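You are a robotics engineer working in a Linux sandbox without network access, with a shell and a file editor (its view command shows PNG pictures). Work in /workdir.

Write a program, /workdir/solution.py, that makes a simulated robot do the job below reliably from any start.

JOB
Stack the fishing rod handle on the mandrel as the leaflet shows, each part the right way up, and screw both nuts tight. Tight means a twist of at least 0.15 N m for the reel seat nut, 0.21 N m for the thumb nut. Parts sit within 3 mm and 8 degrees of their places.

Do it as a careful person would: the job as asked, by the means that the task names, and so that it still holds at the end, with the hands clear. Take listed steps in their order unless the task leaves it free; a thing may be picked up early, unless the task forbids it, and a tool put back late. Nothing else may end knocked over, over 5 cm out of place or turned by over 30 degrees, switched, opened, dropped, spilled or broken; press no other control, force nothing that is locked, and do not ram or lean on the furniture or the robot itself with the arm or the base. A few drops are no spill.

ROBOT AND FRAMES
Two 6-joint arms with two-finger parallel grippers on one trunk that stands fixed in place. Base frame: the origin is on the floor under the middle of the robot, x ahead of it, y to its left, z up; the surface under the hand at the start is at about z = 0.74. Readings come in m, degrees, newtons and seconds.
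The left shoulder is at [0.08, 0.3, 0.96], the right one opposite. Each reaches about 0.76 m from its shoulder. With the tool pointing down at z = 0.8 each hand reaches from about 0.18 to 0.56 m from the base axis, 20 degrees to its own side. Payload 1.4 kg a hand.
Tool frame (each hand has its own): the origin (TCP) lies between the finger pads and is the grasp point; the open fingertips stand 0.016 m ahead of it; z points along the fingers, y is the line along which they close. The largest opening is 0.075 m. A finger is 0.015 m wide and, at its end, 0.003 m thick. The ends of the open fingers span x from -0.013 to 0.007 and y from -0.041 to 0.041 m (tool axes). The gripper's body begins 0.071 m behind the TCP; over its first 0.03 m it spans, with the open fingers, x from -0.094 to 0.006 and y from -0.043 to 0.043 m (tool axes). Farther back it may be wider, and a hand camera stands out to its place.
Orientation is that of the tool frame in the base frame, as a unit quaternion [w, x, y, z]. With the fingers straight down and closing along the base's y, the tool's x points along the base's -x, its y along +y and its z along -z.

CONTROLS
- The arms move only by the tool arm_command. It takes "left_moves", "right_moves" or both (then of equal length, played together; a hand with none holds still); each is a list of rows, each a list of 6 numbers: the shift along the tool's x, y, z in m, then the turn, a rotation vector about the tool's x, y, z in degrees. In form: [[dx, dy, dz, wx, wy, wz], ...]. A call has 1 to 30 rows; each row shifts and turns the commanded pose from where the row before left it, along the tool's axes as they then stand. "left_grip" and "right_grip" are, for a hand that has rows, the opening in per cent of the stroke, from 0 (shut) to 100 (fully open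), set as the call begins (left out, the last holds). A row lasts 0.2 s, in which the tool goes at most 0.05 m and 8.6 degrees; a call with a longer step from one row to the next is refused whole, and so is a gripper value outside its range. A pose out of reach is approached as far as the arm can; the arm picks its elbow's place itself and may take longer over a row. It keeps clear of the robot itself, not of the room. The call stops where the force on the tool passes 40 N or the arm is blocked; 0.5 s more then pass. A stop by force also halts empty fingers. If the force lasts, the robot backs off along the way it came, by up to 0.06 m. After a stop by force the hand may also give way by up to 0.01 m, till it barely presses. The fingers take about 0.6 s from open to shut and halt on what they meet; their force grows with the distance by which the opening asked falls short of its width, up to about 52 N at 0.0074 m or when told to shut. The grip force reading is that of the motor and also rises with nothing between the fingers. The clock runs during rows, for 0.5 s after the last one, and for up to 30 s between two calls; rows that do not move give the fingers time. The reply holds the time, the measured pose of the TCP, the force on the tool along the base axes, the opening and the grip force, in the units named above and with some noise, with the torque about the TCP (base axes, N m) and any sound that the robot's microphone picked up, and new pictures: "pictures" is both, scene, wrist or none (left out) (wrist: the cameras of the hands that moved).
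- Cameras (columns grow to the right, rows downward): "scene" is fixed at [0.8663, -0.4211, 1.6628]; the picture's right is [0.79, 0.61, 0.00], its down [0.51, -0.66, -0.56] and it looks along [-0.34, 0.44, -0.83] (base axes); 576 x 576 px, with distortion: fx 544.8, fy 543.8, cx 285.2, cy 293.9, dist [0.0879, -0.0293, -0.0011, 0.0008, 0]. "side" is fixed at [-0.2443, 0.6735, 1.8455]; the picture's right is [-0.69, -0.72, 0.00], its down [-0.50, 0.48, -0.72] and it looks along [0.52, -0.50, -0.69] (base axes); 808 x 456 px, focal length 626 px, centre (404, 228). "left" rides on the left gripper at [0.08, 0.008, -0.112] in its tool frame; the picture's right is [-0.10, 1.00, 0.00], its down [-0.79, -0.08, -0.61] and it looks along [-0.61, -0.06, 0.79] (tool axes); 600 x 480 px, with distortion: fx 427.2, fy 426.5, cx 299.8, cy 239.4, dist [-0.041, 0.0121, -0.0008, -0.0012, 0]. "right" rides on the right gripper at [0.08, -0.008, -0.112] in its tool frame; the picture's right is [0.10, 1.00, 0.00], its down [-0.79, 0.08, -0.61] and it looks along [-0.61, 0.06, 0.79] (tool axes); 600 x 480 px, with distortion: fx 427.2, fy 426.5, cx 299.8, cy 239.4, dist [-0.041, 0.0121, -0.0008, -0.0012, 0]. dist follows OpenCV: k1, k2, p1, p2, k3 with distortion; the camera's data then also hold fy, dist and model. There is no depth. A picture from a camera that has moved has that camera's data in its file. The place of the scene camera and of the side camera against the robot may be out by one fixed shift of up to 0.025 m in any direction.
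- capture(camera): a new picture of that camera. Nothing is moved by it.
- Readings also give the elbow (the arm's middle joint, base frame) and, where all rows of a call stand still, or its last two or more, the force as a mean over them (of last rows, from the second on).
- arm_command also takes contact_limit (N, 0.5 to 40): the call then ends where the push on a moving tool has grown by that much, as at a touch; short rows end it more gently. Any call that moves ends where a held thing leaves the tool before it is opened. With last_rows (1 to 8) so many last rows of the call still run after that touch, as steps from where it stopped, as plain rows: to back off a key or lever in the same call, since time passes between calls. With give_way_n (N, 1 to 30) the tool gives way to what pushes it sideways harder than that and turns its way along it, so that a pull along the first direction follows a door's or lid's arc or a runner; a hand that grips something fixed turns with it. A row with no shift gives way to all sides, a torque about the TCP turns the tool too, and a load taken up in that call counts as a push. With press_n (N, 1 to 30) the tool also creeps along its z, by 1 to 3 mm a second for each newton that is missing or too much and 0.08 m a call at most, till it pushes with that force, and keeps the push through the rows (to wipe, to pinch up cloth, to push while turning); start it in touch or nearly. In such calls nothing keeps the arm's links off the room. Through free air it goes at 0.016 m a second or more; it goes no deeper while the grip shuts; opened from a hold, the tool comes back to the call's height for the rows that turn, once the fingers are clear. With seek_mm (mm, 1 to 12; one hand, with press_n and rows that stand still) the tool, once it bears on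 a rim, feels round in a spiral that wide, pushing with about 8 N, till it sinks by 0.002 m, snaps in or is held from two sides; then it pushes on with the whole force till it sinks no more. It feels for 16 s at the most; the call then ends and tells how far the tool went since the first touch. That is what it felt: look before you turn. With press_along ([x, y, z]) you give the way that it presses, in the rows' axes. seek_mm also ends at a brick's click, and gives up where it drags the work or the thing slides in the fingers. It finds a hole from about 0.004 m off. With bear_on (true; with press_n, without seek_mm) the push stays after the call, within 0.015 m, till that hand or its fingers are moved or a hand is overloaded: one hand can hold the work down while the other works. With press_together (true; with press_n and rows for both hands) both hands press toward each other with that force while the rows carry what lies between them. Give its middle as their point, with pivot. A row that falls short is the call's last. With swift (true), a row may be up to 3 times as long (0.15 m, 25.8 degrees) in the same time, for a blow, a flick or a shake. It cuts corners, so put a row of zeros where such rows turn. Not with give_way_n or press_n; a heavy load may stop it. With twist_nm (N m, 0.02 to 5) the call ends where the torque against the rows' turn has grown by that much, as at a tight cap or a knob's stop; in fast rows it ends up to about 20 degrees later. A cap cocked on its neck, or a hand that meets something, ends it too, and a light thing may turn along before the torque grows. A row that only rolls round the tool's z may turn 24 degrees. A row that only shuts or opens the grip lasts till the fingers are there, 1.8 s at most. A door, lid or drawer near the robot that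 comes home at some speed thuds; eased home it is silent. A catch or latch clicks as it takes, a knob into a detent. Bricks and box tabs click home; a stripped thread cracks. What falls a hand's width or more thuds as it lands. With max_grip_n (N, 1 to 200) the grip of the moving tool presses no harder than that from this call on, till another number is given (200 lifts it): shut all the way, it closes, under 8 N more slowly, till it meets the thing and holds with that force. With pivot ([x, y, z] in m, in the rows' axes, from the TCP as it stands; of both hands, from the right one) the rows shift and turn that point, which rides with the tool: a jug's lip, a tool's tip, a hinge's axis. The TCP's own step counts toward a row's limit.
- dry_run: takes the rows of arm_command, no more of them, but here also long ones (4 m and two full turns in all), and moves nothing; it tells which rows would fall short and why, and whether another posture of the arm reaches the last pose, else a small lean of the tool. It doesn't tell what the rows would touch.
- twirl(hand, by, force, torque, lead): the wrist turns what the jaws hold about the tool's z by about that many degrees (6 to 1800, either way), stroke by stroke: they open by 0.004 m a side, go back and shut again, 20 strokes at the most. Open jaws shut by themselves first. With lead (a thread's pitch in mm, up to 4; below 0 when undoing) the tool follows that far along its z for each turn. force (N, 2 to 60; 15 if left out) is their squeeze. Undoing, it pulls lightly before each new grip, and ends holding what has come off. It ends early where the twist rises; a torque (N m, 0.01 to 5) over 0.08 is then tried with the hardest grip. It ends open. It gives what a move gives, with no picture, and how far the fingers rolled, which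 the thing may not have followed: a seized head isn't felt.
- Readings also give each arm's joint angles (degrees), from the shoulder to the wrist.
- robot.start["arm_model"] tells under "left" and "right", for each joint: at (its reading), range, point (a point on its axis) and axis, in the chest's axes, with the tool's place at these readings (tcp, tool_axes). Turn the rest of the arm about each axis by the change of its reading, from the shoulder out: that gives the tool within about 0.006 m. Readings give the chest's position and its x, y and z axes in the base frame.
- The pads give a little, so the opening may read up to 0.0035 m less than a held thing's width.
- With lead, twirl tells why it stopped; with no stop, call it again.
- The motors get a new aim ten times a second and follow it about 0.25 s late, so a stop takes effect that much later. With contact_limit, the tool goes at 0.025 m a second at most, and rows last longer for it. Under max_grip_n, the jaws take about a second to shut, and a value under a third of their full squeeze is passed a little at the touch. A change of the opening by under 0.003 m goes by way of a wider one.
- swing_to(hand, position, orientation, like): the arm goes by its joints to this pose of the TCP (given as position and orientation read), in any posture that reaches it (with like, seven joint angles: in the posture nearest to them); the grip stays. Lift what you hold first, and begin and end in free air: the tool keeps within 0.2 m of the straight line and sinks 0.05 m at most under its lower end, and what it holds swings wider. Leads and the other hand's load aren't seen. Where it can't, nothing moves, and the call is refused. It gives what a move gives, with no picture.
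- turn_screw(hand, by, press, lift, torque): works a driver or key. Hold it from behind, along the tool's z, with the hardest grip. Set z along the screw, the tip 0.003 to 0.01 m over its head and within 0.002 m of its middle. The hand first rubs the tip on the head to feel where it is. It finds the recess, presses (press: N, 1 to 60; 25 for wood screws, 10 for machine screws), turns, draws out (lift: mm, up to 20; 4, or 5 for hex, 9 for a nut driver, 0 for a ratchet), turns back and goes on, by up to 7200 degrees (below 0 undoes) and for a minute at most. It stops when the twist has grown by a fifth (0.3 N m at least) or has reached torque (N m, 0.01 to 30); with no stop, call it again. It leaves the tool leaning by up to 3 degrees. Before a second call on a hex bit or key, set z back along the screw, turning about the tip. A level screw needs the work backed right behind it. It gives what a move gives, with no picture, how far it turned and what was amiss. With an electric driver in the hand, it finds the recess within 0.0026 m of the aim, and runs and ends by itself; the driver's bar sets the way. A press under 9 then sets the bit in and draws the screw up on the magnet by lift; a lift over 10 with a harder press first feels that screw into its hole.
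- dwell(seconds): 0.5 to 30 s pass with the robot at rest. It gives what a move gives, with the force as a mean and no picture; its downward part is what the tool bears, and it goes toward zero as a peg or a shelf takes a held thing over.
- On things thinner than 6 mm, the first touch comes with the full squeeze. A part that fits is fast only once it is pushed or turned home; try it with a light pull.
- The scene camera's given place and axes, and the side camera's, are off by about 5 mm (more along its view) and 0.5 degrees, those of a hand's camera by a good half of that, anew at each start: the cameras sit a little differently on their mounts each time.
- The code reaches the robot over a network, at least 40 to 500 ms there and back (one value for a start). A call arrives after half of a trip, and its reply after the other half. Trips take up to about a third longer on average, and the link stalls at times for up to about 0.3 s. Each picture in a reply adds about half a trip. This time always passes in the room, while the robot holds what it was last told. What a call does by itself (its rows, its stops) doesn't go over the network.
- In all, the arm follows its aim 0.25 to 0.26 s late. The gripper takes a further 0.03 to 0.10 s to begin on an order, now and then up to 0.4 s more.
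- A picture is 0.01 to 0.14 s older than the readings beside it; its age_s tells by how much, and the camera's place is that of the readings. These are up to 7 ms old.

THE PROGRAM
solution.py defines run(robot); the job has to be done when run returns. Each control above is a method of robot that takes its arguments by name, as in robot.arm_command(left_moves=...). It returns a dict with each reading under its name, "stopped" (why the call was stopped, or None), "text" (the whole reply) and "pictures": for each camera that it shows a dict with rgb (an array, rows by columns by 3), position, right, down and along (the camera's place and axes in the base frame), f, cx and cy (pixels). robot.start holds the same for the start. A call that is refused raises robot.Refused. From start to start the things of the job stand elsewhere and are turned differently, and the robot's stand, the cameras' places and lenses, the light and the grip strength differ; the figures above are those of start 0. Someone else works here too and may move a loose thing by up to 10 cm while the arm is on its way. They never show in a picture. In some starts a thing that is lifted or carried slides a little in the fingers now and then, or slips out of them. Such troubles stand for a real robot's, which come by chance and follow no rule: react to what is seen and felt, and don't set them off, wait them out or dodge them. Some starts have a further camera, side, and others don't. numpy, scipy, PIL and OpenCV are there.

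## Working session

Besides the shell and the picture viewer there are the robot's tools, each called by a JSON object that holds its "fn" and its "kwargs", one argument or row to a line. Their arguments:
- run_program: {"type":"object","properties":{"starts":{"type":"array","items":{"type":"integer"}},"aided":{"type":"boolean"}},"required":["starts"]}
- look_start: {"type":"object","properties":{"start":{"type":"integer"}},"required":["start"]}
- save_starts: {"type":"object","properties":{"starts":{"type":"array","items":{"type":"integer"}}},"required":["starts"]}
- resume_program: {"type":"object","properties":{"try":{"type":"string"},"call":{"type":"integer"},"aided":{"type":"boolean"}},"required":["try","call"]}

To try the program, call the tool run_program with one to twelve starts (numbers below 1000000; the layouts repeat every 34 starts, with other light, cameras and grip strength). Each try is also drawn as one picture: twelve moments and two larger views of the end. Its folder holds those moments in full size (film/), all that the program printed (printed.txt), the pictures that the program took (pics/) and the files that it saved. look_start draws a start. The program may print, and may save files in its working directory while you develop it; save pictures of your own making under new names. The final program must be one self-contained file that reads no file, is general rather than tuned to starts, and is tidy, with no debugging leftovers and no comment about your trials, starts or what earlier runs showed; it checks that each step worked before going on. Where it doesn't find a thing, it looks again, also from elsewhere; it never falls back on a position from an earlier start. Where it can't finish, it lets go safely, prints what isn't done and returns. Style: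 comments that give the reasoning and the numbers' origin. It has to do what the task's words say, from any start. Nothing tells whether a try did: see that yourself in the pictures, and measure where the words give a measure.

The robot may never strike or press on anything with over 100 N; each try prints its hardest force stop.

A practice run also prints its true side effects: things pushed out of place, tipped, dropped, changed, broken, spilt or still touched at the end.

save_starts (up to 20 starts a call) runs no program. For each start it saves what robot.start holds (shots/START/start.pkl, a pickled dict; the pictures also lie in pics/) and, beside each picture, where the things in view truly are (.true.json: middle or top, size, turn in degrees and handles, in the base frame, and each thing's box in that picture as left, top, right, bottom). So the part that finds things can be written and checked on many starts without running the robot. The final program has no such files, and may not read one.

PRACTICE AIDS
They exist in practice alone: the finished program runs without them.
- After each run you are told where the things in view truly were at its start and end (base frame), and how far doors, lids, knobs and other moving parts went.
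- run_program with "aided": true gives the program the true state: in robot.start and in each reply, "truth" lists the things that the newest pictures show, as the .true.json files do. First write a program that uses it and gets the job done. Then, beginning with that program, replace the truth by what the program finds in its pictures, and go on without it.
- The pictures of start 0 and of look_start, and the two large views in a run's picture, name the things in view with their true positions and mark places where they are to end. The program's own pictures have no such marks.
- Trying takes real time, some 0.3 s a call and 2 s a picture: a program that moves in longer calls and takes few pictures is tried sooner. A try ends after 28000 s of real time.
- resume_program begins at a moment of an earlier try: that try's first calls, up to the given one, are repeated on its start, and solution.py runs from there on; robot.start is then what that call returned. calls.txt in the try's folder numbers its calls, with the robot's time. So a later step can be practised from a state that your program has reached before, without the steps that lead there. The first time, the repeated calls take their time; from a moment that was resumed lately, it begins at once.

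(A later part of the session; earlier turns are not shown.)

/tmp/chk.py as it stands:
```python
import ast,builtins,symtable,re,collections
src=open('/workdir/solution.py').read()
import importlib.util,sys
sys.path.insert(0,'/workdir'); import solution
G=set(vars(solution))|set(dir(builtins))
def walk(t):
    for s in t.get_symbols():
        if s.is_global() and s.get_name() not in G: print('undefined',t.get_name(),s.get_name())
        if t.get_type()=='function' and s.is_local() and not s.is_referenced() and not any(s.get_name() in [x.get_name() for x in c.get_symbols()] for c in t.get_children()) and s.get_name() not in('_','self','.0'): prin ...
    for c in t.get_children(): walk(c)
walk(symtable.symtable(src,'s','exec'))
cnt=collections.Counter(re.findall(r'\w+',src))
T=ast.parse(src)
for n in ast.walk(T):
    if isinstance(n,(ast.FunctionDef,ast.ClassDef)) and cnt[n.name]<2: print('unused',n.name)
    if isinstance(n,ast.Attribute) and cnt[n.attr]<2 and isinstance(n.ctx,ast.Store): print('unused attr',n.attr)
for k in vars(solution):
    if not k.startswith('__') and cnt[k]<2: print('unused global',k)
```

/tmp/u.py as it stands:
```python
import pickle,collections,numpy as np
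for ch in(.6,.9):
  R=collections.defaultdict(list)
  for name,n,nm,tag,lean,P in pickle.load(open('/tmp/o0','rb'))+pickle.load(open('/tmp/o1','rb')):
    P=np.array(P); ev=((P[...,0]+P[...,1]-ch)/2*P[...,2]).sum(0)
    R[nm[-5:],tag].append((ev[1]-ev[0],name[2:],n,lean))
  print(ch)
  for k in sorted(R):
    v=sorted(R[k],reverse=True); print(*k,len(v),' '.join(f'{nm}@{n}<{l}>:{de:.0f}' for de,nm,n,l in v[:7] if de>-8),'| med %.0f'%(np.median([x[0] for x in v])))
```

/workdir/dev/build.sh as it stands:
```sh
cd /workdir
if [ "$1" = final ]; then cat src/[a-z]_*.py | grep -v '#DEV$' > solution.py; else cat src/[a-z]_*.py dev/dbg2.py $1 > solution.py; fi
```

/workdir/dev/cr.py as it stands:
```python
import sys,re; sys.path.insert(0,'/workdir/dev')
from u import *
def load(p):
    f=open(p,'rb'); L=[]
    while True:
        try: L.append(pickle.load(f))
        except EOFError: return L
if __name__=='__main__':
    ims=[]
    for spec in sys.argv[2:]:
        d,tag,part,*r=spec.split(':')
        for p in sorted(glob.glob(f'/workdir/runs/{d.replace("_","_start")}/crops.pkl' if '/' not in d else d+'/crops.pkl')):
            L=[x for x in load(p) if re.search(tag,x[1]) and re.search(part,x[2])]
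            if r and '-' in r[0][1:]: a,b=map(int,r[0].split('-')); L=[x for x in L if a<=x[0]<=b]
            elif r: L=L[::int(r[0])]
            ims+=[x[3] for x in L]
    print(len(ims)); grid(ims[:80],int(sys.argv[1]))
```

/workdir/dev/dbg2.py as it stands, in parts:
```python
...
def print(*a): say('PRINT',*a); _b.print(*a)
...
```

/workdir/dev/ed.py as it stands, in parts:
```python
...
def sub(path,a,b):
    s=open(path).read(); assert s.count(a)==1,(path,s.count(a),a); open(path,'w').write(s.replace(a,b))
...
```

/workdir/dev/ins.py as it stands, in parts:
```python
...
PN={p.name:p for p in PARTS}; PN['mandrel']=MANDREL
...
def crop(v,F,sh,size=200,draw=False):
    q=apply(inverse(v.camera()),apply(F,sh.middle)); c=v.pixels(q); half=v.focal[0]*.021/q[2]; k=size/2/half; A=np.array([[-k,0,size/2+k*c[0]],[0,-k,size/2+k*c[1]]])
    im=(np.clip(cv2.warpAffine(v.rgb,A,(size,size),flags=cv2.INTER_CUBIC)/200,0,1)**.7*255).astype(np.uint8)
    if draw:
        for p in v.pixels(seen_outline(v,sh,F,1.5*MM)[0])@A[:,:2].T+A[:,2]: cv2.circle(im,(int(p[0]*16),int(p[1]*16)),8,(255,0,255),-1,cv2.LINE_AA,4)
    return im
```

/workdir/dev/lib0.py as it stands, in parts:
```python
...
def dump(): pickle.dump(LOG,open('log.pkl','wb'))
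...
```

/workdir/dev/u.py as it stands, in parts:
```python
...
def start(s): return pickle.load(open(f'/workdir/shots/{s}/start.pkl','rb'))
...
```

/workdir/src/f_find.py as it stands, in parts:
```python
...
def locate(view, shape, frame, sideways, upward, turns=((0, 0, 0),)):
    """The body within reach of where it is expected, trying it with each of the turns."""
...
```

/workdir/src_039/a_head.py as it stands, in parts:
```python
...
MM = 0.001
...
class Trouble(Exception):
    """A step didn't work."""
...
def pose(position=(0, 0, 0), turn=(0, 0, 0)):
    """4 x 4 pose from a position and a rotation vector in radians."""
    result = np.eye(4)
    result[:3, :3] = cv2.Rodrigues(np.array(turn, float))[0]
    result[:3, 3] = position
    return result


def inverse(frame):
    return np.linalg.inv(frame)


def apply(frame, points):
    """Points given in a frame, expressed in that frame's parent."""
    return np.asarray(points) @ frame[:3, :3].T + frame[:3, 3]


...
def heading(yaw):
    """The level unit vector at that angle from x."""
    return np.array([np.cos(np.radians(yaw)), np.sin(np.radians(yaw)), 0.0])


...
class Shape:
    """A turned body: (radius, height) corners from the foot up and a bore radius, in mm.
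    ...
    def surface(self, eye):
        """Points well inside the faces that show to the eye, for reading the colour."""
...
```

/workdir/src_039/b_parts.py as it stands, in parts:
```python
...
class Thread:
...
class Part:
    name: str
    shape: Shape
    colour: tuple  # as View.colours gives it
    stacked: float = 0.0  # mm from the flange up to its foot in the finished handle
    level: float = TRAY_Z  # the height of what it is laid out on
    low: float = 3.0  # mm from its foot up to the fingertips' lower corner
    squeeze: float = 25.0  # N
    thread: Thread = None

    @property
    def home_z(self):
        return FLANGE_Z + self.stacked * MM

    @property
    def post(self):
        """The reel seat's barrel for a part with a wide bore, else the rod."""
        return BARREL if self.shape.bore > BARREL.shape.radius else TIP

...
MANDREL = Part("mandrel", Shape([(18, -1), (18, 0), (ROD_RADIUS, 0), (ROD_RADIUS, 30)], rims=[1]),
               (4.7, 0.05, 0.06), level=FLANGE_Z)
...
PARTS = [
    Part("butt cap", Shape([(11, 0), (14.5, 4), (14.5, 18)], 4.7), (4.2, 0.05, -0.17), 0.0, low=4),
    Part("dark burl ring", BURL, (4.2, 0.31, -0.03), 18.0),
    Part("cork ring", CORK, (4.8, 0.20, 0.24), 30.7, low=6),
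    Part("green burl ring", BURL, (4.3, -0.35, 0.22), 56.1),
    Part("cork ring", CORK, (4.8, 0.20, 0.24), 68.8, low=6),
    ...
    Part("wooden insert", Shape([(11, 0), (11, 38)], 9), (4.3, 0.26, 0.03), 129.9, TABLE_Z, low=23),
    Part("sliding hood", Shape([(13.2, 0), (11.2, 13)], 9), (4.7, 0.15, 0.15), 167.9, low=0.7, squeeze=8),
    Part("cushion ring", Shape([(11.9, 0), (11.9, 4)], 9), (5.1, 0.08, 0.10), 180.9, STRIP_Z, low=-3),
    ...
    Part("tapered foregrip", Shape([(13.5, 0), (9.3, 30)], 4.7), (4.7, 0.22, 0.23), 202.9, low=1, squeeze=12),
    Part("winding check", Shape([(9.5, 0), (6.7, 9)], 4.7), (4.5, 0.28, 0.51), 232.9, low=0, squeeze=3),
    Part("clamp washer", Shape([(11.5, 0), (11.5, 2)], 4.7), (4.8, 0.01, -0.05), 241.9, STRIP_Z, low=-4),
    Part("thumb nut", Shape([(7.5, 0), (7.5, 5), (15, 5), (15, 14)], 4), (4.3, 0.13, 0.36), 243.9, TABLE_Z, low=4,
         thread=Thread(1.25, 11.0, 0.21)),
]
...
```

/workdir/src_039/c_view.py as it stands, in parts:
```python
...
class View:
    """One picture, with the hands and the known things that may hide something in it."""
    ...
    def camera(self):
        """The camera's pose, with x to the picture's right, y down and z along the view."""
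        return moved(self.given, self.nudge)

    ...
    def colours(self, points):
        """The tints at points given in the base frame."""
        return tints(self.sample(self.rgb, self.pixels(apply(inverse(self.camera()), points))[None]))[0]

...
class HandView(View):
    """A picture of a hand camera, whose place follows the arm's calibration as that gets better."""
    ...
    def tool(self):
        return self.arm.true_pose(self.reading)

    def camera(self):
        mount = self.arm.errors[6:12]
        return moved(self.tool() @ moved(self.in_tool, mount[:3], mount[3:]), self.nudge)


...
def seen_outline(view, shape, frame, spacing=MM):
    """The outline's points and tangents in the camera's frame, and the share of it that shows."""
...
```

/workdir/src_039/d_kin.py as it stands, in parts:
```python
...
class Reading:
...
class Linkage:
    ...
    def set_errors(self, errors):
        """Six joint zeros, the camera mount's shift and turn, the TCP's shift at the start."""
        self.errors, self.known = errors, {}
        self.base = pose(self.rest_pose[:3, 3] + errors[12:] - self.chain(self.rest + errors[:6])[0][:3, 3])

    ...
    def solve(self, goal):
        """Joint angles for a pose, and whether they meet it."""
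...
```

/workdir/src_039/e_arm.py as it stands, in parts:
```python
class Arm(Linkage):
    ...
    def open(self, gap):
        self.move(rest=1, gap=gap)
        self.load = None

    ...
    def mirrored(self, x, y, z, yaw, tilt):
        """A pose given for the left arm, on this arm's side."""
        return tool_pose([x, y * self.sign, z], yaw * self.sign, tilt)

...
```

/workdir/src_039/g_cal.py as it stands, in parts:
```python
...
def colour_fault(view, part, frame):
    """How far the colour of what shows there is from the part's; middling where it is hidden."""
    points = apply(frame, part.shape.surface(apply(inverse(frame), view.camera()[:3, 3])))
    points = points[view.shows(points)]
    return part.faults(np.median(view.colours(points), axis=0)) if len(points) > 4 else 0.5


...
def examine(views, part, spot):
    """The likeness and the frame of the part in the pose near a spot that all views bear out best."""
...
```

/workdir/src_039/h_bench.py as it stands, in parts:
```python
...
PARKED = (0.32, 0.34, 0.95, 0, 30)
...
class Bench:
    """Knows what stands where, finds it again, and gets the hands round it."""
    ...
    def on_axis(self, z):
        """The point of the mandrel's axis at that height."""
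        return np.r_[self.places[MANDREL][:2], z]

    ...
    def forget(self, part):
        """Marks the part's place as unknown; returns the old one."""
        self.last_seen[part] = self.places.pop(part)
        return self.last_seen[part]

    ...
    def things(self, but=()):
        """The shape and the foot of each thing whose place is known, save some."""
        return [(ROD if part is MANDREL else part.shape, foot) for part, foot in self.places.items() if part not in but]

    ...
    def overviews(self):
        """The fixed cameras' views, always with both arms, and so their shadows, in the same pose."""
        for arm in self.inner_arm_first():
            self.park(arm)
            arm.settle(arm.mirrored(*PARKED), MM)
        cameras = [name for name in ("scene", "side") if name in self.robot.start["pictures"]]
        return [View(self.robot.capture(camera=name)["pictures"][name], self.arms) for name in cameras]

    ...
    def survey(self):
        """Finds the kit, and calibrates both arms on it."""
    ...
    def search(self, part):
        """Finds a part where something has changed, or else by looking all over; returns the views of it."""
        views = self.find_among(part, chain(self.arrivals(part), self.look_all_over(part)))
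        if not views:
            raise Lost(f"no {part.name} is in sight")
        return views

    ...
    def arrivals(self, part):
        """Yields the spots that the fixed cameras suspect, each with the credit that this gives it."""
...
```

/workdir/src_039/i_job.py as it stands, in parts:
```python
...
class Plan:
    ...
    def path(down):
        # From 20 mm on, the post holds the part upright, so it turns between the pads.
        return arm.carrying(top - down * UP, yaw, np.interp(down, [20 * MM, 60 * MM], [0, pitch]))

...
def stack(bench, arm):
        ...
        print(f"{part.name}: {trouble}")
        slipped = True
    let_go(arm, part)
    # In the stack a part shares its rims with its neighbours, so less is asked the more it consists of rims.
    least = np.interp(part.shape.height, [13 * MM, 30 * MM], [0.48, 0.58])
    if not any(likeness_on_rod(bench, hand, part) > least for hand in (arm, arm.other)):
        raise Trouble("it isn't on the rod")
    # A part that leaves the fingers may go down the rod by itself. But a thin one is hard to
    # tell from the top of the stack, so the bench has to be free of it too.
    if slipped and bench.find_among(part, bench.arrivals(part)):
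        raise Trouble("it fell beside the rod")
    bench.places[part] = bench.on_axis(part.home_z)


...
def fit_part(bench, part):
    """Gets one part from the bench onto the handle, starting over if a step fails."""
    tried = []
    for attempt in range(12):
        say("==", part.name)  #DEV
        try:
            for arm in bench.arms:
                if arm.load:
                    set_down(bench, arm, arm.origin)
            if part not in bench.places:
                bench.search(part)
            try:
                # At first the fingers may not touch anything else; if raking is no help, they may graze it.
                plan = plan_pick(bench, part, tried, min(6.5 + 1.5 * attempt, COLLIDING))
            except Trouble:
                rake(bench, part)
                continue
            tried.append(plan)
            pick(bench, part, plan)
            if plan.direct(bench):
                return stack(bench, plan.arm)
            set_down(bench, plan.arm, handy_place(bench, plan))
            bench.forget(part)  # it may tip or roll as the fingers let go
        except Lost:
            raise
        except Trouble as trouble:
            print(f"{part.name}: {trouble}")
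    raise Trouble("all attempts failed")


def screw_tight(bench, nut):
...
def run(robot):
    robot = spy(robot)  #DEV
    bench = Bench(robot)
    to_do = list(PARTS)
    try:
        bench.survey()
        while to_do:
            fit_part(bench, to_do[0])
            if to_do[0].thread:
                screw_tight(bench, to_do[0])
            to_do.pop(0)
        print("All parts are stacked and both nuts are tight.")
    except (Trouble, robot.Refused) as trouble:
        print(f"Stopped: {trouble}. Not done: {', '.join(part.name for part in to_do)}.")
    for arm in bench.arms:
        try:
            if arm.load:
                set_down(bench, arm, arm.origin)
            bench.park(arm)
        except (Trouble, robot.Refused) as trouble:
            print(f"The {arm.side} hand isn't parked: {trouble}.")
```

```bash
cd /workdir && cat src/g_cal.py; cat dev/rp.py | head -30
```

```text
# -------------------------------------------------------------- calibration

class Sighting:
    """Where a thing showed in one view, kept relative to the camera."""

    def __init__(self, view, part, seen, above=0.0, plumb=False):
        self.view, self.part, self.above, self.score = view, part, above, seen.score
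        self.relative = inverse(view.camera()) @ seen.frame
        ray = seen.frame[:3, 3] - view.camera()[:3, 3]
        # Added to the fit's own doubt: a good pixel (0.003 rad) in direction, and 3 % in distance.
        # A part's tilt tells little; that of the long, plumb rod tells much.
        covariance = seen.covariance.copy()
        covariance[:3, :3] += (0.003 ** 2 * ray @ ray) * np.eye(3) + 0.03 ** 2 * np.outer(ray, ray)
        covariance[3:, 3:] += (0.003 if plumb else 0.3) ** 2 * np.eye(3)
        self.whitening = np.linalg.inv(np.linalg.cholesky(covariance))

    def frame(self):
        """The pose of the thing's foot, by the present calibration."""
        return moved(self.view.camera() @ self.relative, -self.above * UP)


def triangulate(sightings, z, doubt=2 * MM):
    """The place that agrees best with all sightings of one thing, and with a height z of that doubt."""
    weights = [(sighting.whitening.T @ sighting.whitening)[:3, :3] for sighting in sightings]
    pulls = [weight @ sighting.frame()[:3, 3] for weight, sighting in zip(weights, sightings)]
    firmness = UP / doubt ** 2
    return np.linalg.solve(sum(weights) + np.diag(firmness), sum(pulls) + firmness * z)


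# The doubt in each of an arm's errors (see set_errors). Together the joints make up the 2 to 6 degrees
# by which the task says a hand is out; the camera's mount is known well from the fingertips.
ERROR_SPREAD = np.r_[np.radians([0.7, 1.5, 1.0, 3.0, 1.5, 3.0]), [0.3 * MM] * 3, [0.002] * 3, [4 * MM] * 3]


def calibrate(arms, sightings):
    """Adjusts the arms' errors and the things' places till all sightings agree; returns the places."""
    parts = list(dict.fromkeys(sighting.part for sighting in sightings))
    owner = np.array([parts.index(sighting.part) for sighting in sightings])
    whitening = np.array([sighting.whitening for sighting in sightings])

    def seen_with(errors):
        for arm, own in zip(arms, errors.reshape(2, -1)):
            arm.set_errors(own)
        frames = np.array([sighting.frame() for sighting in sightings])
        return np.c_[frames[:, :3, 3], Rotation.from_matrix(frames[:, :3, :3]).as_rotvec()]

    errors = np.concatenate([arm.errors for arm in arms])
    places = np.array([np.median(seen_with(errors)[owner == k, :3], axis=0) for k in range(len(parts))])
    places[:, 2] = [part.level for part in parts]
    expected = np.concatenate([np.r_[np.zeros(6), arm.mount, np.zeros(3)] for arm in arms] + list(places))
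    firmness = np.concatenate([ERROR_SPREAD] * 2 + [[1.0, 1.0, 0.4 * MM]] * len(parts)) ** -2.0
    by_place = -np.einsum("np,ij->nipj", np.eye(len(parts))[owner], np.eye(6, 3)).reshape(len(owner), 6, -1)
    # Gauss-Newton steps in which a sighting counts half at that many sigmas, so that false ones fade out.
    for tolerances in ((30, 15, 8, 5), (5, 3, 3), (2, 2, 2)):
        slope = np.stack([seen_with(errors + step) for step in np.eye(30) * 1e-5], -1)
        seen = seen_with(errors)
        slope = whitening @ np.concatenate([(slope - seen[..., None]) / 1e-5, by_place], -1)
        miss = np.einsum("nij,nj->ni", whitening, seen - np.c_[places[owner], 0 * places[owner]])
        step = np.zeros(len(expected))
        for tolerance in tolerances:
            weight = 1 / (1 + ((miss + slope @ step) ** 2).sum(1) / tolerance ** 2)
            matrix = np.einsum("n,nij,nik->jk", weight, slope, slope) + np.diag(firmness)
            pull = firmness * (expected - np.r_[errors, places.ravel()])
            step = np.linalg.solve(matrix, pull - np.einsum("n,nij,ni->j", weight, slope, miss))
        errors, places = errors + step[:30], places + step[30:].reshape(-1, 3)
    seen_with(errors)
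    return dict(zip(parts, places))


def colour_fault(view, part, frame):
    """How far the colour of what shows there is from the part's; middling where it is hidden."""
    points = apply(frame, part.shape.surface(apply(inverse(frame), view.camera()[:3, 3])))
    points = points[view.shows(points)]
    return part.faults(np.median(view.colours(points), axis=0)) if len(points) > 4 else 0.5


def detect(view, parts):
    """Sightings of everything in the view that looks like one of the parts, standing upright."""
    sightings = []
    for rim, part in product(rims(view), {part.name: part for part in parts}.values()):
        for height in set(part.shape.rims[-2:, 1]):
            frame = pose(along_ray(view, rim, part.level + height) - height * UP)
            if colour_fault(view, part, frame) > 1.5:
                continue
            across, up, along = sight_axes(view, rim)
            shifts = lattice((across, 1.5 * MM, 0.5 * MM), (up, 1.5 * MM, 0.5 * MM), (along, 15 * MM, 15 * MM))
            scores, share = shift_scores(view, part.shape, frame, shifts)
            if share < 0.6 or scores.max() < 0.6:
                continue
            seen = fit([view], part.shape, moved(frame, shifts[scores.argmax()]), [5 * MM] * 3 + [0.02] * 3)
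            seen.score -= 0.25 * colour_fault(view, part, seen.frame)
            if seen.score > 0.6:
                sightings.append(Sighting(view, part, seen))
    return sightings


def assign(sightings, parts):
    """Gives each part the place where most speaks for it; returns the sightings that agree."""
    places, best = [], {}
    for sighting in sorted(sightings, key=lambda sighting: -sighting.score):
        at = along_ray(sighting.view, sighting.frame()[:3, 3], sighting.part.level)[:2]
        # Sightings within a ring's radius of each other are of the same thing.
        near = [k for k, place in enumerate(places) if np.linalg.norm(place - at) < 14 * MM]
        if not near:
            places.append(at)
        key = near[0] if near else len(places) - 1, sighting.part.name
        best.setdefault(key, {}).setdefault(sighting.view, sighting)
    evidence = np.array([[sum((sighting.score - 0.6) ** 2 for sighting in best.get((k, part.name), {}).values())
                          for part in parts] for k in range(len(places))]).reshape(len(places), len(parts))
    agreed = []
    for k, p in zip(*linear_sum_assignment(-evidence)):
        if evidence[k, p] > 0.2 ** 2:  # as much as one sighting that scores 0.8
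            for sighting in best[k, parts[p].name].values():
                agreed.append(copy(sighting))
                agreed[-1].part = parts[p]
    return agreed


def likeness(part, views, fits):
    """How well outline and colour speak for the part: 0.6 to 0.9 for the real one, less if little of it shows."""
    shares = [seen_outline(view, part.shape, seen.frame, 2 * MM)[2] for view, seen in zip(views, fits)]
    marks = [0.6 * seen.score + 0.4 * seen.exactness - 0.12 * colour_fault(view, part, seen.frame)
             for view, seen in zip(views, fits)]
    # A ring that leans away shows as a few straight lines, like many other things; and it needs a prop.
    propped = 0.25 < abs(fits[0].frame[2, 2]) < 0.99
    return np.dot(shares, marks) / max(sum(shares), 0.3 + 0.5 * len(views)) - 0.05 * propped


def any_way_up(view, part, spot):
    """Fits of the part over a spot, best first: upright, propped on an edge, on its side, upside down."""
    shape, along = part.shape, sight_axes(view, spot)[2]
    reach = max(shape.height / 2, shape.radius)
    fits = []
    for lean in (0, 30, 60, 93, 180) if shape.height > 5 * MM else (0, 20, 40):
        found = []
        # From one yaw to the next, no point of the outline moves by more than about 3 mm.
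        count = int(2 * np.pi * reach * np.sin(np.radians(lean)) / (3 * MM)) + 1
        for yaw in np.linspace(0, 360, count, endpoint=False):
            frame = leaning(spot, yaw, lean) @ pose(-shape.middle)
            across = unit(np.cross(along, frame[:3, 2]))
            shifts = lattice((across, shape.radius, MM), (np.cross(across, along), reach, reach / 14))
            scores, share = shift_scores(view, shape, frame, shifts, 4 * MM)
            found.append((scores.max() * min(share / 0.6, 1), moved(frame, shifts[scores.argmax()])))
        for _, frame in sorted(found, key=lambda pair: -pair[0])[:3]:
            # One view can't tell the table from a tray, so the part is set between the two.
            middle = apply(frame, shape.middle)
            resting = along_ray(view, middle, middle[2] - shape.lowest(frame) + (TABLE_Z + TRAY_Z) / 2)
            spread = [6 * MM] * 3 + [0.15 if lean % 180 else 0.005] * 3
            fits.append(fit([view], shape, moved(frame, resting - middle), spread))
    return sorted(fits, key=lambda seen: -likeness(part, [view], [seen]))


def examine(views, part, spot):
    """The likeness and the frame of the part in the pose near a spot that all views bear out best."""
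    def borne_out(guess):
        sightings = [Sighting(view, part, locate(view, part.shape, guess, 14 * MM, 8 * MM)) for view in views]
        frame = moved(guess, triangulate(sightings, guess[2, 3], 10 * MM) - guess[:3, 3])
        return likeness(part, views, [locate(view, part.shape, frame, 2 * MM, 2 * MM) for view in views]), frame

    found = [borne_out(seen.frame) for view in views for seen in any_way_up(view, part, spot)[:4]]
    # In doubt a part stands as it was laid out.
    best = max(found, key=lambda pair: pair[0] + 0.01 * pair[1][2, 2])
    return borne_out(part.shape.turned_over(best[1])) if is_overturned(views, part.shape, best[1]) else best
"""views of a logged run"""
import sys,re; sys.path.insert(0,'/workdir/dev')
from u import *
from cr import load
for _f in sorted(glob.glob('/workdir/src/[a-z]_*.py')): exec(compile(open(_f).read(),_f,'exec'))
def say(*a): pass
def show(*a,**k): pass
def keep(*a): pass
exec(open('/workdir/dev/core.py').read().split('def load6')[0].split('\n',3)[3])
class Run:
    def __init__(s,name):
        s.d='/workdir/runs/'+name.replace('_','_start'); s.L=load(s.d+'/log.pkl'); s.K=load(s.d+'/keep.pkl'); s.start=s.L[0][2]
        s.b=Bench(s); E,P,_=[k[3] for k in s.K if k[0]=='survey'][0]
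        for a,e in zip(s.b.arms,E): a.set_errors(e)
        s.b.places={MANDREL:dict(P)['mandrel']}; s.P=P
        s.events=[]; n=0; part=''
        for l in open(s.d+'/out.txt'):
            if l.startswith('  #'): n=int(l.split()[0][1:])
            elif l.startswith('=='): part=l[3:].strip()
            else: s.events.append((l.split()[0],n,part,l.strip()))
    def view(s,n,screens=()):
        m=n
        while 'left_position' not in s.L[m][2]: m-=1
        for a in s.b.arms: a.read(s.L[m][2])
        c,p=list(s.L[n][2]['pictures'].items())[0]; p=dict(p); p['rgb']=cv2.imdecode(p['rgb'],1); a=s.b.arms[c=='right']
        return HandView(p,a,screens) if c in('left','right') else View(p,s.b.arms,screens)
```

{"fn": "save_starts", "kwargs": {
  "starts": [60,69]
}}

```text
shots/60: start.pkl, pics/000_scene.true.json, pics/000_right.true.json, pics/000_left.true.json, pics/000_side.true.json
shots/69: start.pkl, pics/000_scene.true.json, pics/000_right.true.json, pics/000_left.true.json, pics/000_side.true.json
```

```bash
cd /workdir && cat > dev/pr.py <<'EOF'
"""a bench from the pictures of a run without log"""
import sys; sys.path.insert(0,'/workdir/dev')
from ins import *
import rp,time,json,pickle,os
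class PR:
    def __init__(s,name):
        s.d='/workdir/runs/'+name.replace('_','_start')+'/pics/'; s.start=pickle.load(open('/workdir/shots/%s/start.pkl'%name.split('_')[1],'rb'))
        s.P=sorted((int(f[:3]),f[4:-4]) for f in os.listdir(s.d) if f.endswith('png') and f[:3]!='000'); s.C=dict(s.P)
        b=s.b=Bench(s); s.it={a.side:HandView(s.start['pictures'][a.side],a).in_tool for a in b.arms}
        for a in b.arms: a.move=a.settle=lambda *g,**k: None
        b.park=b.travel=b.make_room=lambda *a: None; b.visit=lambda *a: True
        s.q=list(s.P); c='/tmp/pr_%s.pkl'%name
        if os.path.exists(c):
            E,pl,b.blocks,nd=pickle.load(open(c,'rb'))
            for a,e in zip(b.arms,E): a.set_errors(e)
            b.places=dict(zip(PARTS+[MANDREL],pl)); b.laid_out=dict(b.places); s.seek([n for n,c in s.P if c=='scene'][0]); b.first_overviews=b.overviews()
            for v,n in zip(b.first_overviews,nd): v.nudge=n
        else:
            b.survey(); pickle.dump(([a.errors for a in b.arms],[b.places[p] for p in PARTS+[MANDREL]],b.blocks,[v.nudge for v in b.first_overviews]),open(c,'wb'))
    def seek(s,n): s.q=[p for p in s.P if p[0]>=n]
    def put(s,a,T,gap=.075): a.reading=Reading(T,a.solve(T)[0],gap,0,0)
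    def pic(s,n,gap=.075):
        c=s.C[n]; p=json.load(open(s.d+'%03d_%s.json'%(n,c))); p['rgb']=cv2.imread(s.d+'%03d_%s.png'%(n,c))[...,::-1].copy()
        for a in s.b.arms:
            if a.side==c: s.put(a,View(p,[]).given@inverse(s.it[c]),gap)
            else: s.put(a,a.mirrored(*PARKED))
        return p
    def capture(s,camera):
        n,c=s.q.pop(0); assert c==camera,(n,c,camera); return {'pictures':{c:s.pic(n)}}
    def view(s,n,screens=(),gap=.075):
        c=s.C[n]; p=s.pic(n,gap); return HandView(p,s.b.arms[c=='right'],screens) if c in('left','right') else View(p,s.b.arms)
EOF
cat > /tmp/t2.py <<'EOF'
import sys; sys.path.insert(0,'/workdir/dev')
from pr import *
r=PR('039_60'); b=r.b; p=PN['winding check']
for q in PARTS[:13]: b.places[q]=b.on_axis(q.home_z)
b.forget(p); print([x for x in r.P if 660<x[0]<720])
r.seek(683); A=list(b.arrivals(p)); print(A)
ns=[n for n,c in r.P if n>684][:3]; views=[r.view(n,b.things()) for n in ns]
sc,F=examine(views,p,A[0][0]); print(sc,apply(F,p.shape.middle),F[:3,2])
for v in views:
    f=locate(v,p.shape,F,2*MM,2*MM); print(f.score,f.exactness,colour_fault(v,p,f.frame),seen_outline(v,p.shape,F)[2])
G=pose(np.array([.342,.057,.748])-p.shape.middle)
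cv2.imwrite('/tmp/a.png',np.vstack([np.hstack([crop(v,G,p.shape) for v in views]),np.hstack([crop(v,F,p.shape,draw=True) for v in views])])[...,::-1])
EOF
cat > /tmp/t3.py <<'EOF'
import sys; sys.path.insert(0,'/workdir/dev')
from pr import *
r=PR('039_69'); b=r.b; p=PN['butt cap']; print(b.places[MANDREL])
b.forget(p)
r.seek(125); A=list(b.arrivals(p)); print(A)
ns=[n for n,c in r.P if n>126][:3]; views=[r.view(n,b.things()) for n in ns]
sc,F=examine(views,p,A[0][0]); print(sc,apply(F,p.shape.middle),F[:3,2])
EOF
export OMP_NUM_THREADS=1; (python3 /tmp/t3.py > /tmp/o3 2>&1 &) ; python3 /tmp/t2.py 2>&1 | tail; sleep 5; cat /tmp/o3 | tail
```

```text
[(661, 'left'), (663, 'left'), (683, 'scene'), (684, 'side'), (686, 'right'), (688, 'right'), (690, 'right'), (692, 'left'), (694, 'left'), (696, 'left'), (698, 'right'), (700, 'right'), (702, 'right'), (706, 'left'), (708, 'left'), (710, 'left'), (712, 'left'), (714, 'left'), (716, 'left'), (718, 'left')]
[(array([ 0.532, -0.288,  0.749]), np.float64(0.04707703128507905)), (array([0.34 , 0.056, 0.749]), np.float64(0.02584151868113343)), (array([ 0.494, -0.152,  0.749]), np.float64(0.0)), (array([0.508, 0.024, 0.749]), np.float64(0.0))]
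0.31809653545005734 [ 0.531 -0.279  0.754] [-0.715  0.7    0.001]
0.6578812200477958 0.4147912305324493 0.4648661965843601 1.0
0.35343427032348756 0.1060560282601235 0.41697421303977183 1.0
0.40731080920534496 0.14575746244200397 0.4808934394561651 1.0
             ~~~~~~~~~~~^^^^^^
  File "/workdir/src/h_bench.py", line 261, in search
    views = self.find_among(part, chain(self.arrivals(part), self.look_all_over(part)))
  File "/workdir/src/h_bench.py", line 270, in find_among
    score, frame, views = self.inspect(part, middle)
                          ~~~~~~~~~~~~^^^^^^^^^^^^^^
  File "/workdir/src/h_bench.py", line 352, in inspect
    say("inspect", len(views), round(score, 2), apply(frame, part.shape.middle) * 1e3, frame[:3, 2] * 10, round(part.shape.lowest(frame) * 1e3, 1), true_now(part.name))  #DEV
                                                                                                                                                    ^^^^^^^^
NameError: name 'true_now' is not defined
```

```bash
cd /workdir && sed -i 's/^def keep(\*a): pass/def keep(*a): pass\ndef true_now(n): return []/' dev/rp.py && sed -i 's/if n>684\]/if n>690]/; s/A\[0\]\[0\]/A[1][0]/' /tmp/t2.py; export OMP_NUM_THREADS=1; (python3 /tmp/t3.py > /tmp/o3 2>&1 &) ; python3 /tmp/t2.py 2>&1 | tail -4
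```

```text
0.5304908938063407 [0.34  0.056 0.75 ] [ 0.575 -0.784 -0.235]
0.8305333830888985 0.5274268095034784 1.2460902032271173 1.0
0.8388690662286873 0.5556398028114571 1.561779634082212 1.0
0.8330537862763935 0.4754271044030522 1.637118051228674 1.0
```

View /tmp/a.png

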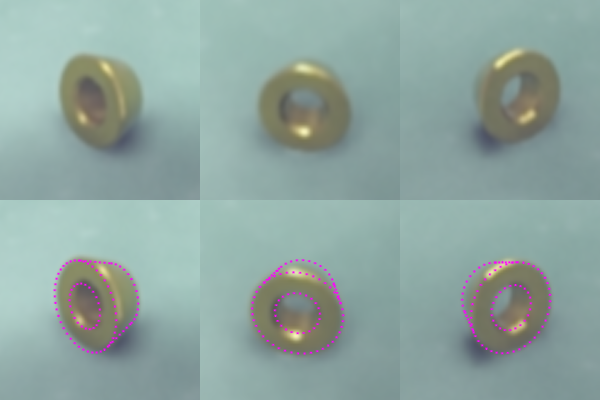

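```bash
cd /workdir && cat >> /tmp/t2.py <<'EOF'
def col(v,p,F):
    pts=apply(F,p.shape.surface(apply(inverse(F),v.camera()[:3,3]))); return np.median(v.colours(pts),0).round(2)
for v in views: print(col(v,p,F),np.median(v.colours(np.array([.342,.057,.74])+np.array([.03*heading(a) for a in range(0,360,20)])),0).round(2))
print(p.colour)
for n,c in r.P[:16]:
    v=r.view(n); G=pose(b.laid_out[p])
    if seen_outline(v,p.shape,G)[2]>.9: print(c,col(v,p,locate(v,p.shape,G,4*MM,4*MM).frame))
for n in(683,684):
    v=r.view(n); v.nudge=b.first_overviews[n-683].nudge; print(col(v,p,F))
EOF
export OMP_NUM_THREADS=1; python3 /tmp/t2.py 2>&1 | tail -n +7; sleep 45; cat /tmp/o3 | tail -5; grep -n -i "stop" runs/039_start69/calls.txt | head; grep -h "^inspect" runs/03[678]_*/out.txt | awk '$3>0.45' | cut -c1-70 | sort -k3 -n | awk '{printf "%s ",$3}'
```

```text
[ 4.49 -0.06  0.32] [ 4.83 -0.22  0.03]
[ 4.66 -0.14  0.13] [ 4.75 -0.23  0.04]
[ 4.55 -0.11  0.14] [ 4.67 -0.22  0.02]
(4.5, 0.28, 0.51)
right [4.62 0.29 0.48]
left [4.58 0.13 0.42]
left [4.61 0.12 0.41]
right [4.62 0.29 0.51]
right [4.69 0.25 0.54]
right [4.68 0.27 0.56]
right [4.59 0.28 0.56]
[4.43 0.08 0.27]
[ 5.54 -0.01 -0.  ]
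[0.499 0.06  0.764]
[(array([0.502, 0.05 , 0.749]), np.float64(0.2))]
0.43311616187141 [0.499 0.06  0.768] [ 0.424 -0.224  0.878]
0.46 0.46 0.46 0.46 0.46 0.46 0.46 0.46 0.46 0.46 0.46 0.47 0.47 0.47 0.47 0.48 0.48 0.48 0.48 0.49 0.49 0.5 0.5 0.51 0.51 0.51 0.51 0.51 0.51 0.52 0.52 0.54 0.54 0.55 0.55 0.56 0.56 0.56 0.57 0.57 0.57 0.6 0.61 0.61 0.62 0.62 0.62 0.63 0.63 0.63 0.63 0.64 0.64 0.65 0.66 0.67 0.7 0.7 0.71 0.72 0.72 0.72 0.72 0.73 0.74 0.74 0.75 0.75 0.75 0.76 0.76 0.76 0.76 0.76 0.76 0.77 0.77 0.77 0.77 0.78 0.78 0.78 0.78 0.79 0.79 0.79 0.79 0.8 0.8 0.8 0.8 0.8 0.8 0.8 0.8 0.8 0.81 0.81 0.82 0.83 0.83 0.83 0.84 0.84 
```

```bash
cd /workdir && cat > /tmp/e3.py <<'EOF'
import sys; sys.path.insert(0,'/workdir/dev')
from ed import *
sub('src/b_parts.py','''    thread: Thread = None
''','''    thread: Thread = None
    shiny: bool = False  # bright metal, which mirrors what it lies on
''')
sub('src/b_parts.py','''    Part("sliding hood", Shape([(13.2, 0), (11.2, 13)], 9), (4.7, 0.15, 0.15), 167.9, low=0.7, squeeze=8),''','''    Part("sliding hood", Shape([(13.2, 0), (11.2, 13)], 9), (4.7, 0.15, 0.15), 167.9, low=0.7, squeeze=8, shiny=True),''')
sub('src/b_parts.py','232.9, low=0, squeeze=3),','232.9, low=0, squeeze=3, shiny=True),')
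sub('src/b_parts.py','thread=Thread(1.25, 11.0, 0.21)),','thread=Thread(1.25, 11.0, 0.21), shiny=True),')
sub('src/g_cal.py','''    marks = [0.6 * seen.score + 0.4 * seen.exactness - 0.12 * colour_fault(view, part, seen.frame)
''','''    by_colour = 0.04 if part.shiny else 0.12
    marks = [0.6 * seen.score + 0.4 * seen.exactness - by_colour * colour_fault(view, part, seen.frame)
''')
sub('src/i_job.py','''    # tell from the top of the stack, so the bench has to be free of it too.
''','''    # tell from the top of the stack, so the rest of the bench has to be free of it too.
    bench.places[part] = bench.on_axis(part.rest_z)
''')
sub('src/i_job.py','''        raise Trouble("it fell beside the rod")
    bench.places[part] = bench.on_axis(part.home_z)
''','''        raise Trouble("it fell beside the rod")
''')
sub('src/i_job.py','''                bench.search(part)
            try:
''','''                bench.search(part)
            # Nothing can lie this near to the axis without being on the rod; pulling at it would bend that.
            if np.linalg.norm(bench.places[part] - bench.on_axis(part.rest_z)) < part.shape.radius:
                return
            try:
''')
sub('src/i_job.py','''            fit_part(bench, to_do[0])
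            if to_do[0].thread:
                screw_tight(bench, to_do[0])
            to_do.pop(0)
''','''            part = to_do[0]
            fit_part(bench, part)
            bench.places[part] = bench.on_axis(part.home_z)
            if part.thread:
                screw_tight(bench, part)
            to_do.pop(0)
''')
EOF
python3 /tmp/e3.py; cat > /tmp/t4.py <<'EOF'
import sys; sys.path.insert(0,'/workdir/dev')
from pr import *
r=PR('039_60'); b=r.b; p=PN['winding check']
for q in PARTS[:13]: b.places[q]=b.on_axis(q.home_z)
b.forget(p); ns=[n for n,c in r.P if n>684]; i=0; J=[]
T={n:r.view(n).tool() for n in ns}
while i<len(ns)-2:
    F=[T[n] for n in ns[i:i+3]]; W=[np.eye(3)-np.outer(f[:3,2],f[:3,2]) for f in F]; m=np.linalg.solve(sum(W),sum(w@f[:3,3] for w,f in zip(W,F)))
    if max(np.linalg.norm(w@(m-f[:3,3])) for w,f in zip(W,F))<.01 and abs(m[2]-.745)<.025 and len({r.C[n] for n in ns[i:i+3]})==1: J.append((ns[i:i+3],m)); i+=3
    else: i+=1
for g,m in J[int(sys.argv[1])::2]:
    views=[r.view(n,b.things()) for n in g]; m[2]=.75
    sc,F=examine(views,p,m); print(g[0],round(sc,2),apply(F,p.shape.middle).round(3),F[2,2].round(2),np.mean([colour_fault(v,p,F) for v in views]).round(2),flush=True)
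EOF
export OMP_NUM_THREADS=1; (timeout 400 python3 /tmp/t4.py 0 > /tmp/o3 2>&1 &) ; timeout 400 python3 /tmp/t4.py 1; sleep 8; cat /tmp/o3
```

```text
692 0.65 [0.34  0.056 0.75 ] -0.23 1.62
708 0.61 [0.341 0.055 0.749] -0.15 1.77
729 0.38 [0.464 0.114 0.746] 0.03 1.56
741 0.53 [ 0.411 -0.128  0.746] 0.38 0.69
776 0.39 [ 0.401 -0.206  0.761] 0.56 0.76
799 0.34 [ 0.519 -0.125  0.751] -0.74 0.7
821 0.54 [0.439 0.099 0.772] 0.6 1.27
838 0.49 [ 0.404 -0.307  0.758] 0.66 0.82
863 0.51 [ 0.718 -0.083  0.767] -0.83 0.62
890 0.43 [ 0.478 -0.153  0.754] -0.22 0.67
903 0.52 [ 0.558 -0.305  0.745] -0.73 0.61
686 0.38 [ 0.533 -0.282  0.754] 0.01 0.46
698 0.43 [ 0.477 -0.153  0.755] -0.13 0.63
720 0.46 [0.486 0.102 0.764] 0.89 0.73
735 0.48 [0.473 0.112 0.758] 0.69 0.8
751 0.67 [0.341 0.056 0.75 ] -0.23 1.54
782 0.51 [ 0.411 -0.134  0.746] 0.35 0.71
810 0.4 [ 0.533 -0.279  0.753] -0.0 0.49
827 0.46 [0.468 0.096 0.757] 0.9 0.86
854 0.55 [0.473 0.007 0.756] 0.84 1.0
881 0.32 [ 0.506 -0.152  0.751] -0.08 0.66
897 0.31 [ 0.494 -0.317  0.756] 0.62 1.07
```

```bash
cd /workdir && sh dev/build.sh final && python3 /tmp/chk.py | grep -v "unused local"; awk 'length>120' solution.py; sh dev/build.sh; rm -rf __pycache__; cp -r src src_040
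```

```text
(no output)
```

{"fn": "run_program", "kwargs": {
  "starts": [60,69,31],
  "aided": true
}}

```text
start 60: the program ran to its end; ended at 1605 s after 850 calls; force stops 0; side effects: none; picture: runs/041_start60/film.png
truly, at the start (base frame, m): butt cap middle [0.452, 0.242, 0.758], turned -95.0 degrees; dark burl ring middle [0.554, 0.363, 0.755], turned -95.0 degrees; cork ring middle [0.458, 0.307, 0.762], turned -95.0 degrees; green burl ring middle [0.542, 0.233, 0.755], turned -95.0 degrees; cork ring middle [0.464, 0.371, 0.762], turned -95.0 degrees; red burl ring middle [0.548, 0.298, 0.755], turned -95.0 degrees; trim ring middle [0.44, -0.221, 0.753], turned -88.0 degrees; reel seat middle [0.532, -0.283, 0.793], turned -88.0 degrees; wooden insert middle [0.401, 0.067, 0.759], turned -88.0 degrees; sliding hood middle [0.442, -0.286, 0.755], turned -88.0 degrees; cushion ring middle [0.495, -0.154, 0.759], turned -88.0 degrees; tapered foregrip middle [0.503, 0.302, 0.764], turned -95.0 degrees; winding check middle [0.485, -0.219, 0.753], turned -88.0 degrees; clamp washer middle [0.438, -0.156, 0.758], turned -88.0 degrees; reel seat nut middle [0.533, -0.218, 0.754], turned -88.0 degrees; thumb nut middle [0.538, -0.041, 0.747], turned -84.0 degrees
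truly, at the end (base frame, m): butt cap middle [0.5, 0.06, 0.773], turned -67.0 degrees; dark burl ring middle [0.5, 0.06, 0.788], turned -135.0 degrees; cork ring middle [0.5, 0.06, 0.807], turned -127.0 degrees; green burl ring middle [0.5, 0.06, 0.826], turned -63.0 degrees; cork ring middle [0.5, 0.06, 0.845], turned -135.0 degrees; red burl ring middle [0.5, 0.06, 0.864], turned -127.0 degrees; trim ring middle [0.5, 0.06, 0.875], turned -65.0 degrees; reel seat middle [0.5, 0.06, 0.923], turned -67.0 degrees; wooden insert middle [0.5, 0.061, 0.914], turned -96.0 degrees; sliding hood middle [0.5, 0.061, 0.939], turned -76.0 degrees; cushion ring middle [0.5, 0.06, 0.948], turned -80.0 degrees; tapered foregrip middle [0.501, 0.06, 0.982], turned -133.0 degrees; winding check middle [0.5, 0.06, 1.001], turned -68.0 degrees; clamp washer middle [0.5, 0.06, 1.007], turned -67.0 degrees; reel seat nut middle [0.5, 0.06, 0.955], turned -97.0 degrees; thumb nut middle [0.5, 0.06, 1.014], turned -166.0 degrees
butt cap: it left the fingers
green burl ring: it left the fingers
sliding hood: it left the fingers
winding check: it left the fingers
All parts are stacked and both nuts are tight.

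start 69: the program ran to its end; ended at 1277 s after 798 calls; force stops 0; side effects: none; picture: runs/041_start69/film.png
truly, at the start (base frame, m): butt cap middle [0.57, 0.25, 0.758], turned -82.0 degrees; dark burl ring middle [0.641, 0.392, 0.755], turned -82.0 degrees; cork ring middle [0.561, 0.315, 0.762], turned -82.0 degrees; green burl ring middle [0.659, 0.263, 0.755], turned -82.0 degrees; cork ring middle [0.552, 0.379, 0.762], turned -82.0 degrees; red burl ring middle [0.65, 0.327, 0.755], turned -82.0 degrees; trim ring middle [0.434, -0.197, 0.753], turned -90.0 degrees; reel seat middle [0.524, -0.261, 0.793], turned -90.0 degrees; wooden insert middle [0.379, 0.035, 0.759], turned -56.0 degrees; sliding hood middle [0.434, -0.262, 0.755], turned -90.0 degrees; cushion ring middle [0.49, -0.132, 0.759], turned -90.0 degrees; tapered foregrip middle [0.605, 0.321, 0.764], turned -82.0 degrees; winding check middle [0.479, -0.197, 0.753], turned -90.0 degrees; clamp washer middle [0.433, -0.132, 0.758], turned -90.0 degrees; reel seat nut middle [0.527, -0.196, 0.754], turned -90.0 degrees; thumb nut middle [0.495, -0.061, 0.747], turned -79.0 degrees
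truly, at the end (base frame, m): butt cap middle [0.5, 0.06, 0.773], turned -85.0 degrees; dark burl ring middle [0.501, 0.06, 0.788], turned -100.0 degrees; cork ring middle [0.5, 0.06, 0.807], turned -99.0 degrees; green burl ring middle [0.5, 0.06, 0.826], turned -99.0 degrees; cork ring middle [0.5, 0.06, 0.845], turned -120.0 degrees; red burl ring middle [0.501, 0.06, 0.864], turned -97.0 degrees; trim ring middle [0.5, 0.06, 0.875], turned -64.0 degrees; reel seat middle [0.5, 0.06, 0.923], turned -67.0 degrees; wooden insert middle [0.5, 0.06, 0.914], turned -58.0 degrees; sliding hood middle [0.5, 0.06, 0.939], turned -74.0 degrees; tapered foregrip middle [0.5, 0.06, 0.982], turned -109.0 degrees; winding check middle [0.5, 0.06, 1.001], turned -88.0 degrees; clamp washer middle [0.5, 0.06, 1.007], turned -51.0 degrees; reel seat nut middle [0.5, 0.06, 0.955], turned -92.0 degrees; thumb nut middle [0.5, 0.06, 1.014], turned 157.0 degrees; fittings board middle [0.479, -0.197, 0.752], turned -90.0 degrees
butt cap: it left the fingers
winding check: it left the fingers
thumb nut: it stands elsewhere than planned
All parts are stacked and both nuts are tight.

start 31: the program ran to its end; ended at 1330 s after 840 calls; force stops 0; side effects: none; picture: runs/041_start31/film.png
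truly, at the start (base frame, m): butt cap middle [0.375, 0.295, 0.758], turned -114.0 degrees; dark burl ring middle [0.511, 0.376, 0.755], turned -114.0 degrees; cork ring middle [0.402, 0.355, 0.762], turned -114.0 degrees; green burl ring middle [0.457, 0.258, 0.755], turned -114.0 degrees; cork ring middle [0.429, 0.414, 0.762], turned -114.0 degrees; red burl ring middle [0.484, 0.317, 0.755], turned -114.0 degrees; trim ring middle [0.384, -0.197, 0.753], turned -108.0 degrees; reel seat middle [0.45, -0.286, 0.793], turned -108.0 degrees; wooden insert middle [0.437, 0.167, 0.759], turned -95.0 degrees; sliding hood middle [0.364, -0.259, 0.755], turned -108.0 degrees; cushion ring middle [0.458, -0.152, 0.759], turned -108.0 degrees; tapered foregrip middle [0.443, 0.336, 0.764], turned -114.0 degrees; winding check middle [0.427, -0.21, 0.753], turned -108.0 degrees; clamp washer middle [0.403, -0.135, 0.758], turned -108.0 degrees; reel seat nut middle [0.472, -0.225, 0.754], turned -108.0 degrees; thumb nut middle [0.402, -0.028, 0.747], turned -106.0 degrees
truly, at the end (base frame, m): butt cap middle [0.5, 0.06, 0.773], turned -142.0 degrees; dark burl ring middle [0.5, 0.06, 0.788], turned -146.0 degrees; cork ring middle [0.501, 0.06, 0.845], turned -154.0 degrees; green burl ring middle [0.5, 0.06, 0.826], turned -140.0 degrees; cork ring middle [0.5, 0.06, 0.807], turned -138.0 degrees; red burl ring middle [0.5, 0.06, 0.864], turned -105.0 degrees; trim ring middle [0.5, 0.06, 0.875], turned -89.0 degrees; reel seat middle [0.501, 0.06, 0.923], turned -66.0 degrees; wooden insert middle [0.5, 0.06, 0.914], turned -104.0 degrees; sliding hood middle [0.501, 0.06, 0.939], turned -107.0 degrees; cushion ring middle [0.501, 0.06, 0.948], turned -84.0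 degrees; tapered foregrip middle [0.5, 0.06, 0.982], turned -135.0 degrees; winding check middle [0.5, 0.06, 1.001], turned -71.0 degrees; clamp washer middle [0.5, 0.059, 1.007], turned -31.0 degrees; reel seat nut middle [0.501, 0.06, 0.955], turned -105.0 degrees; thumb nut middle [0.5, 0.06, 1.014], turned 152.0 degrees
red burl ring: it left the fingers
winding check: it left the fingers
All parts are stacked and both nuts are tight.
```

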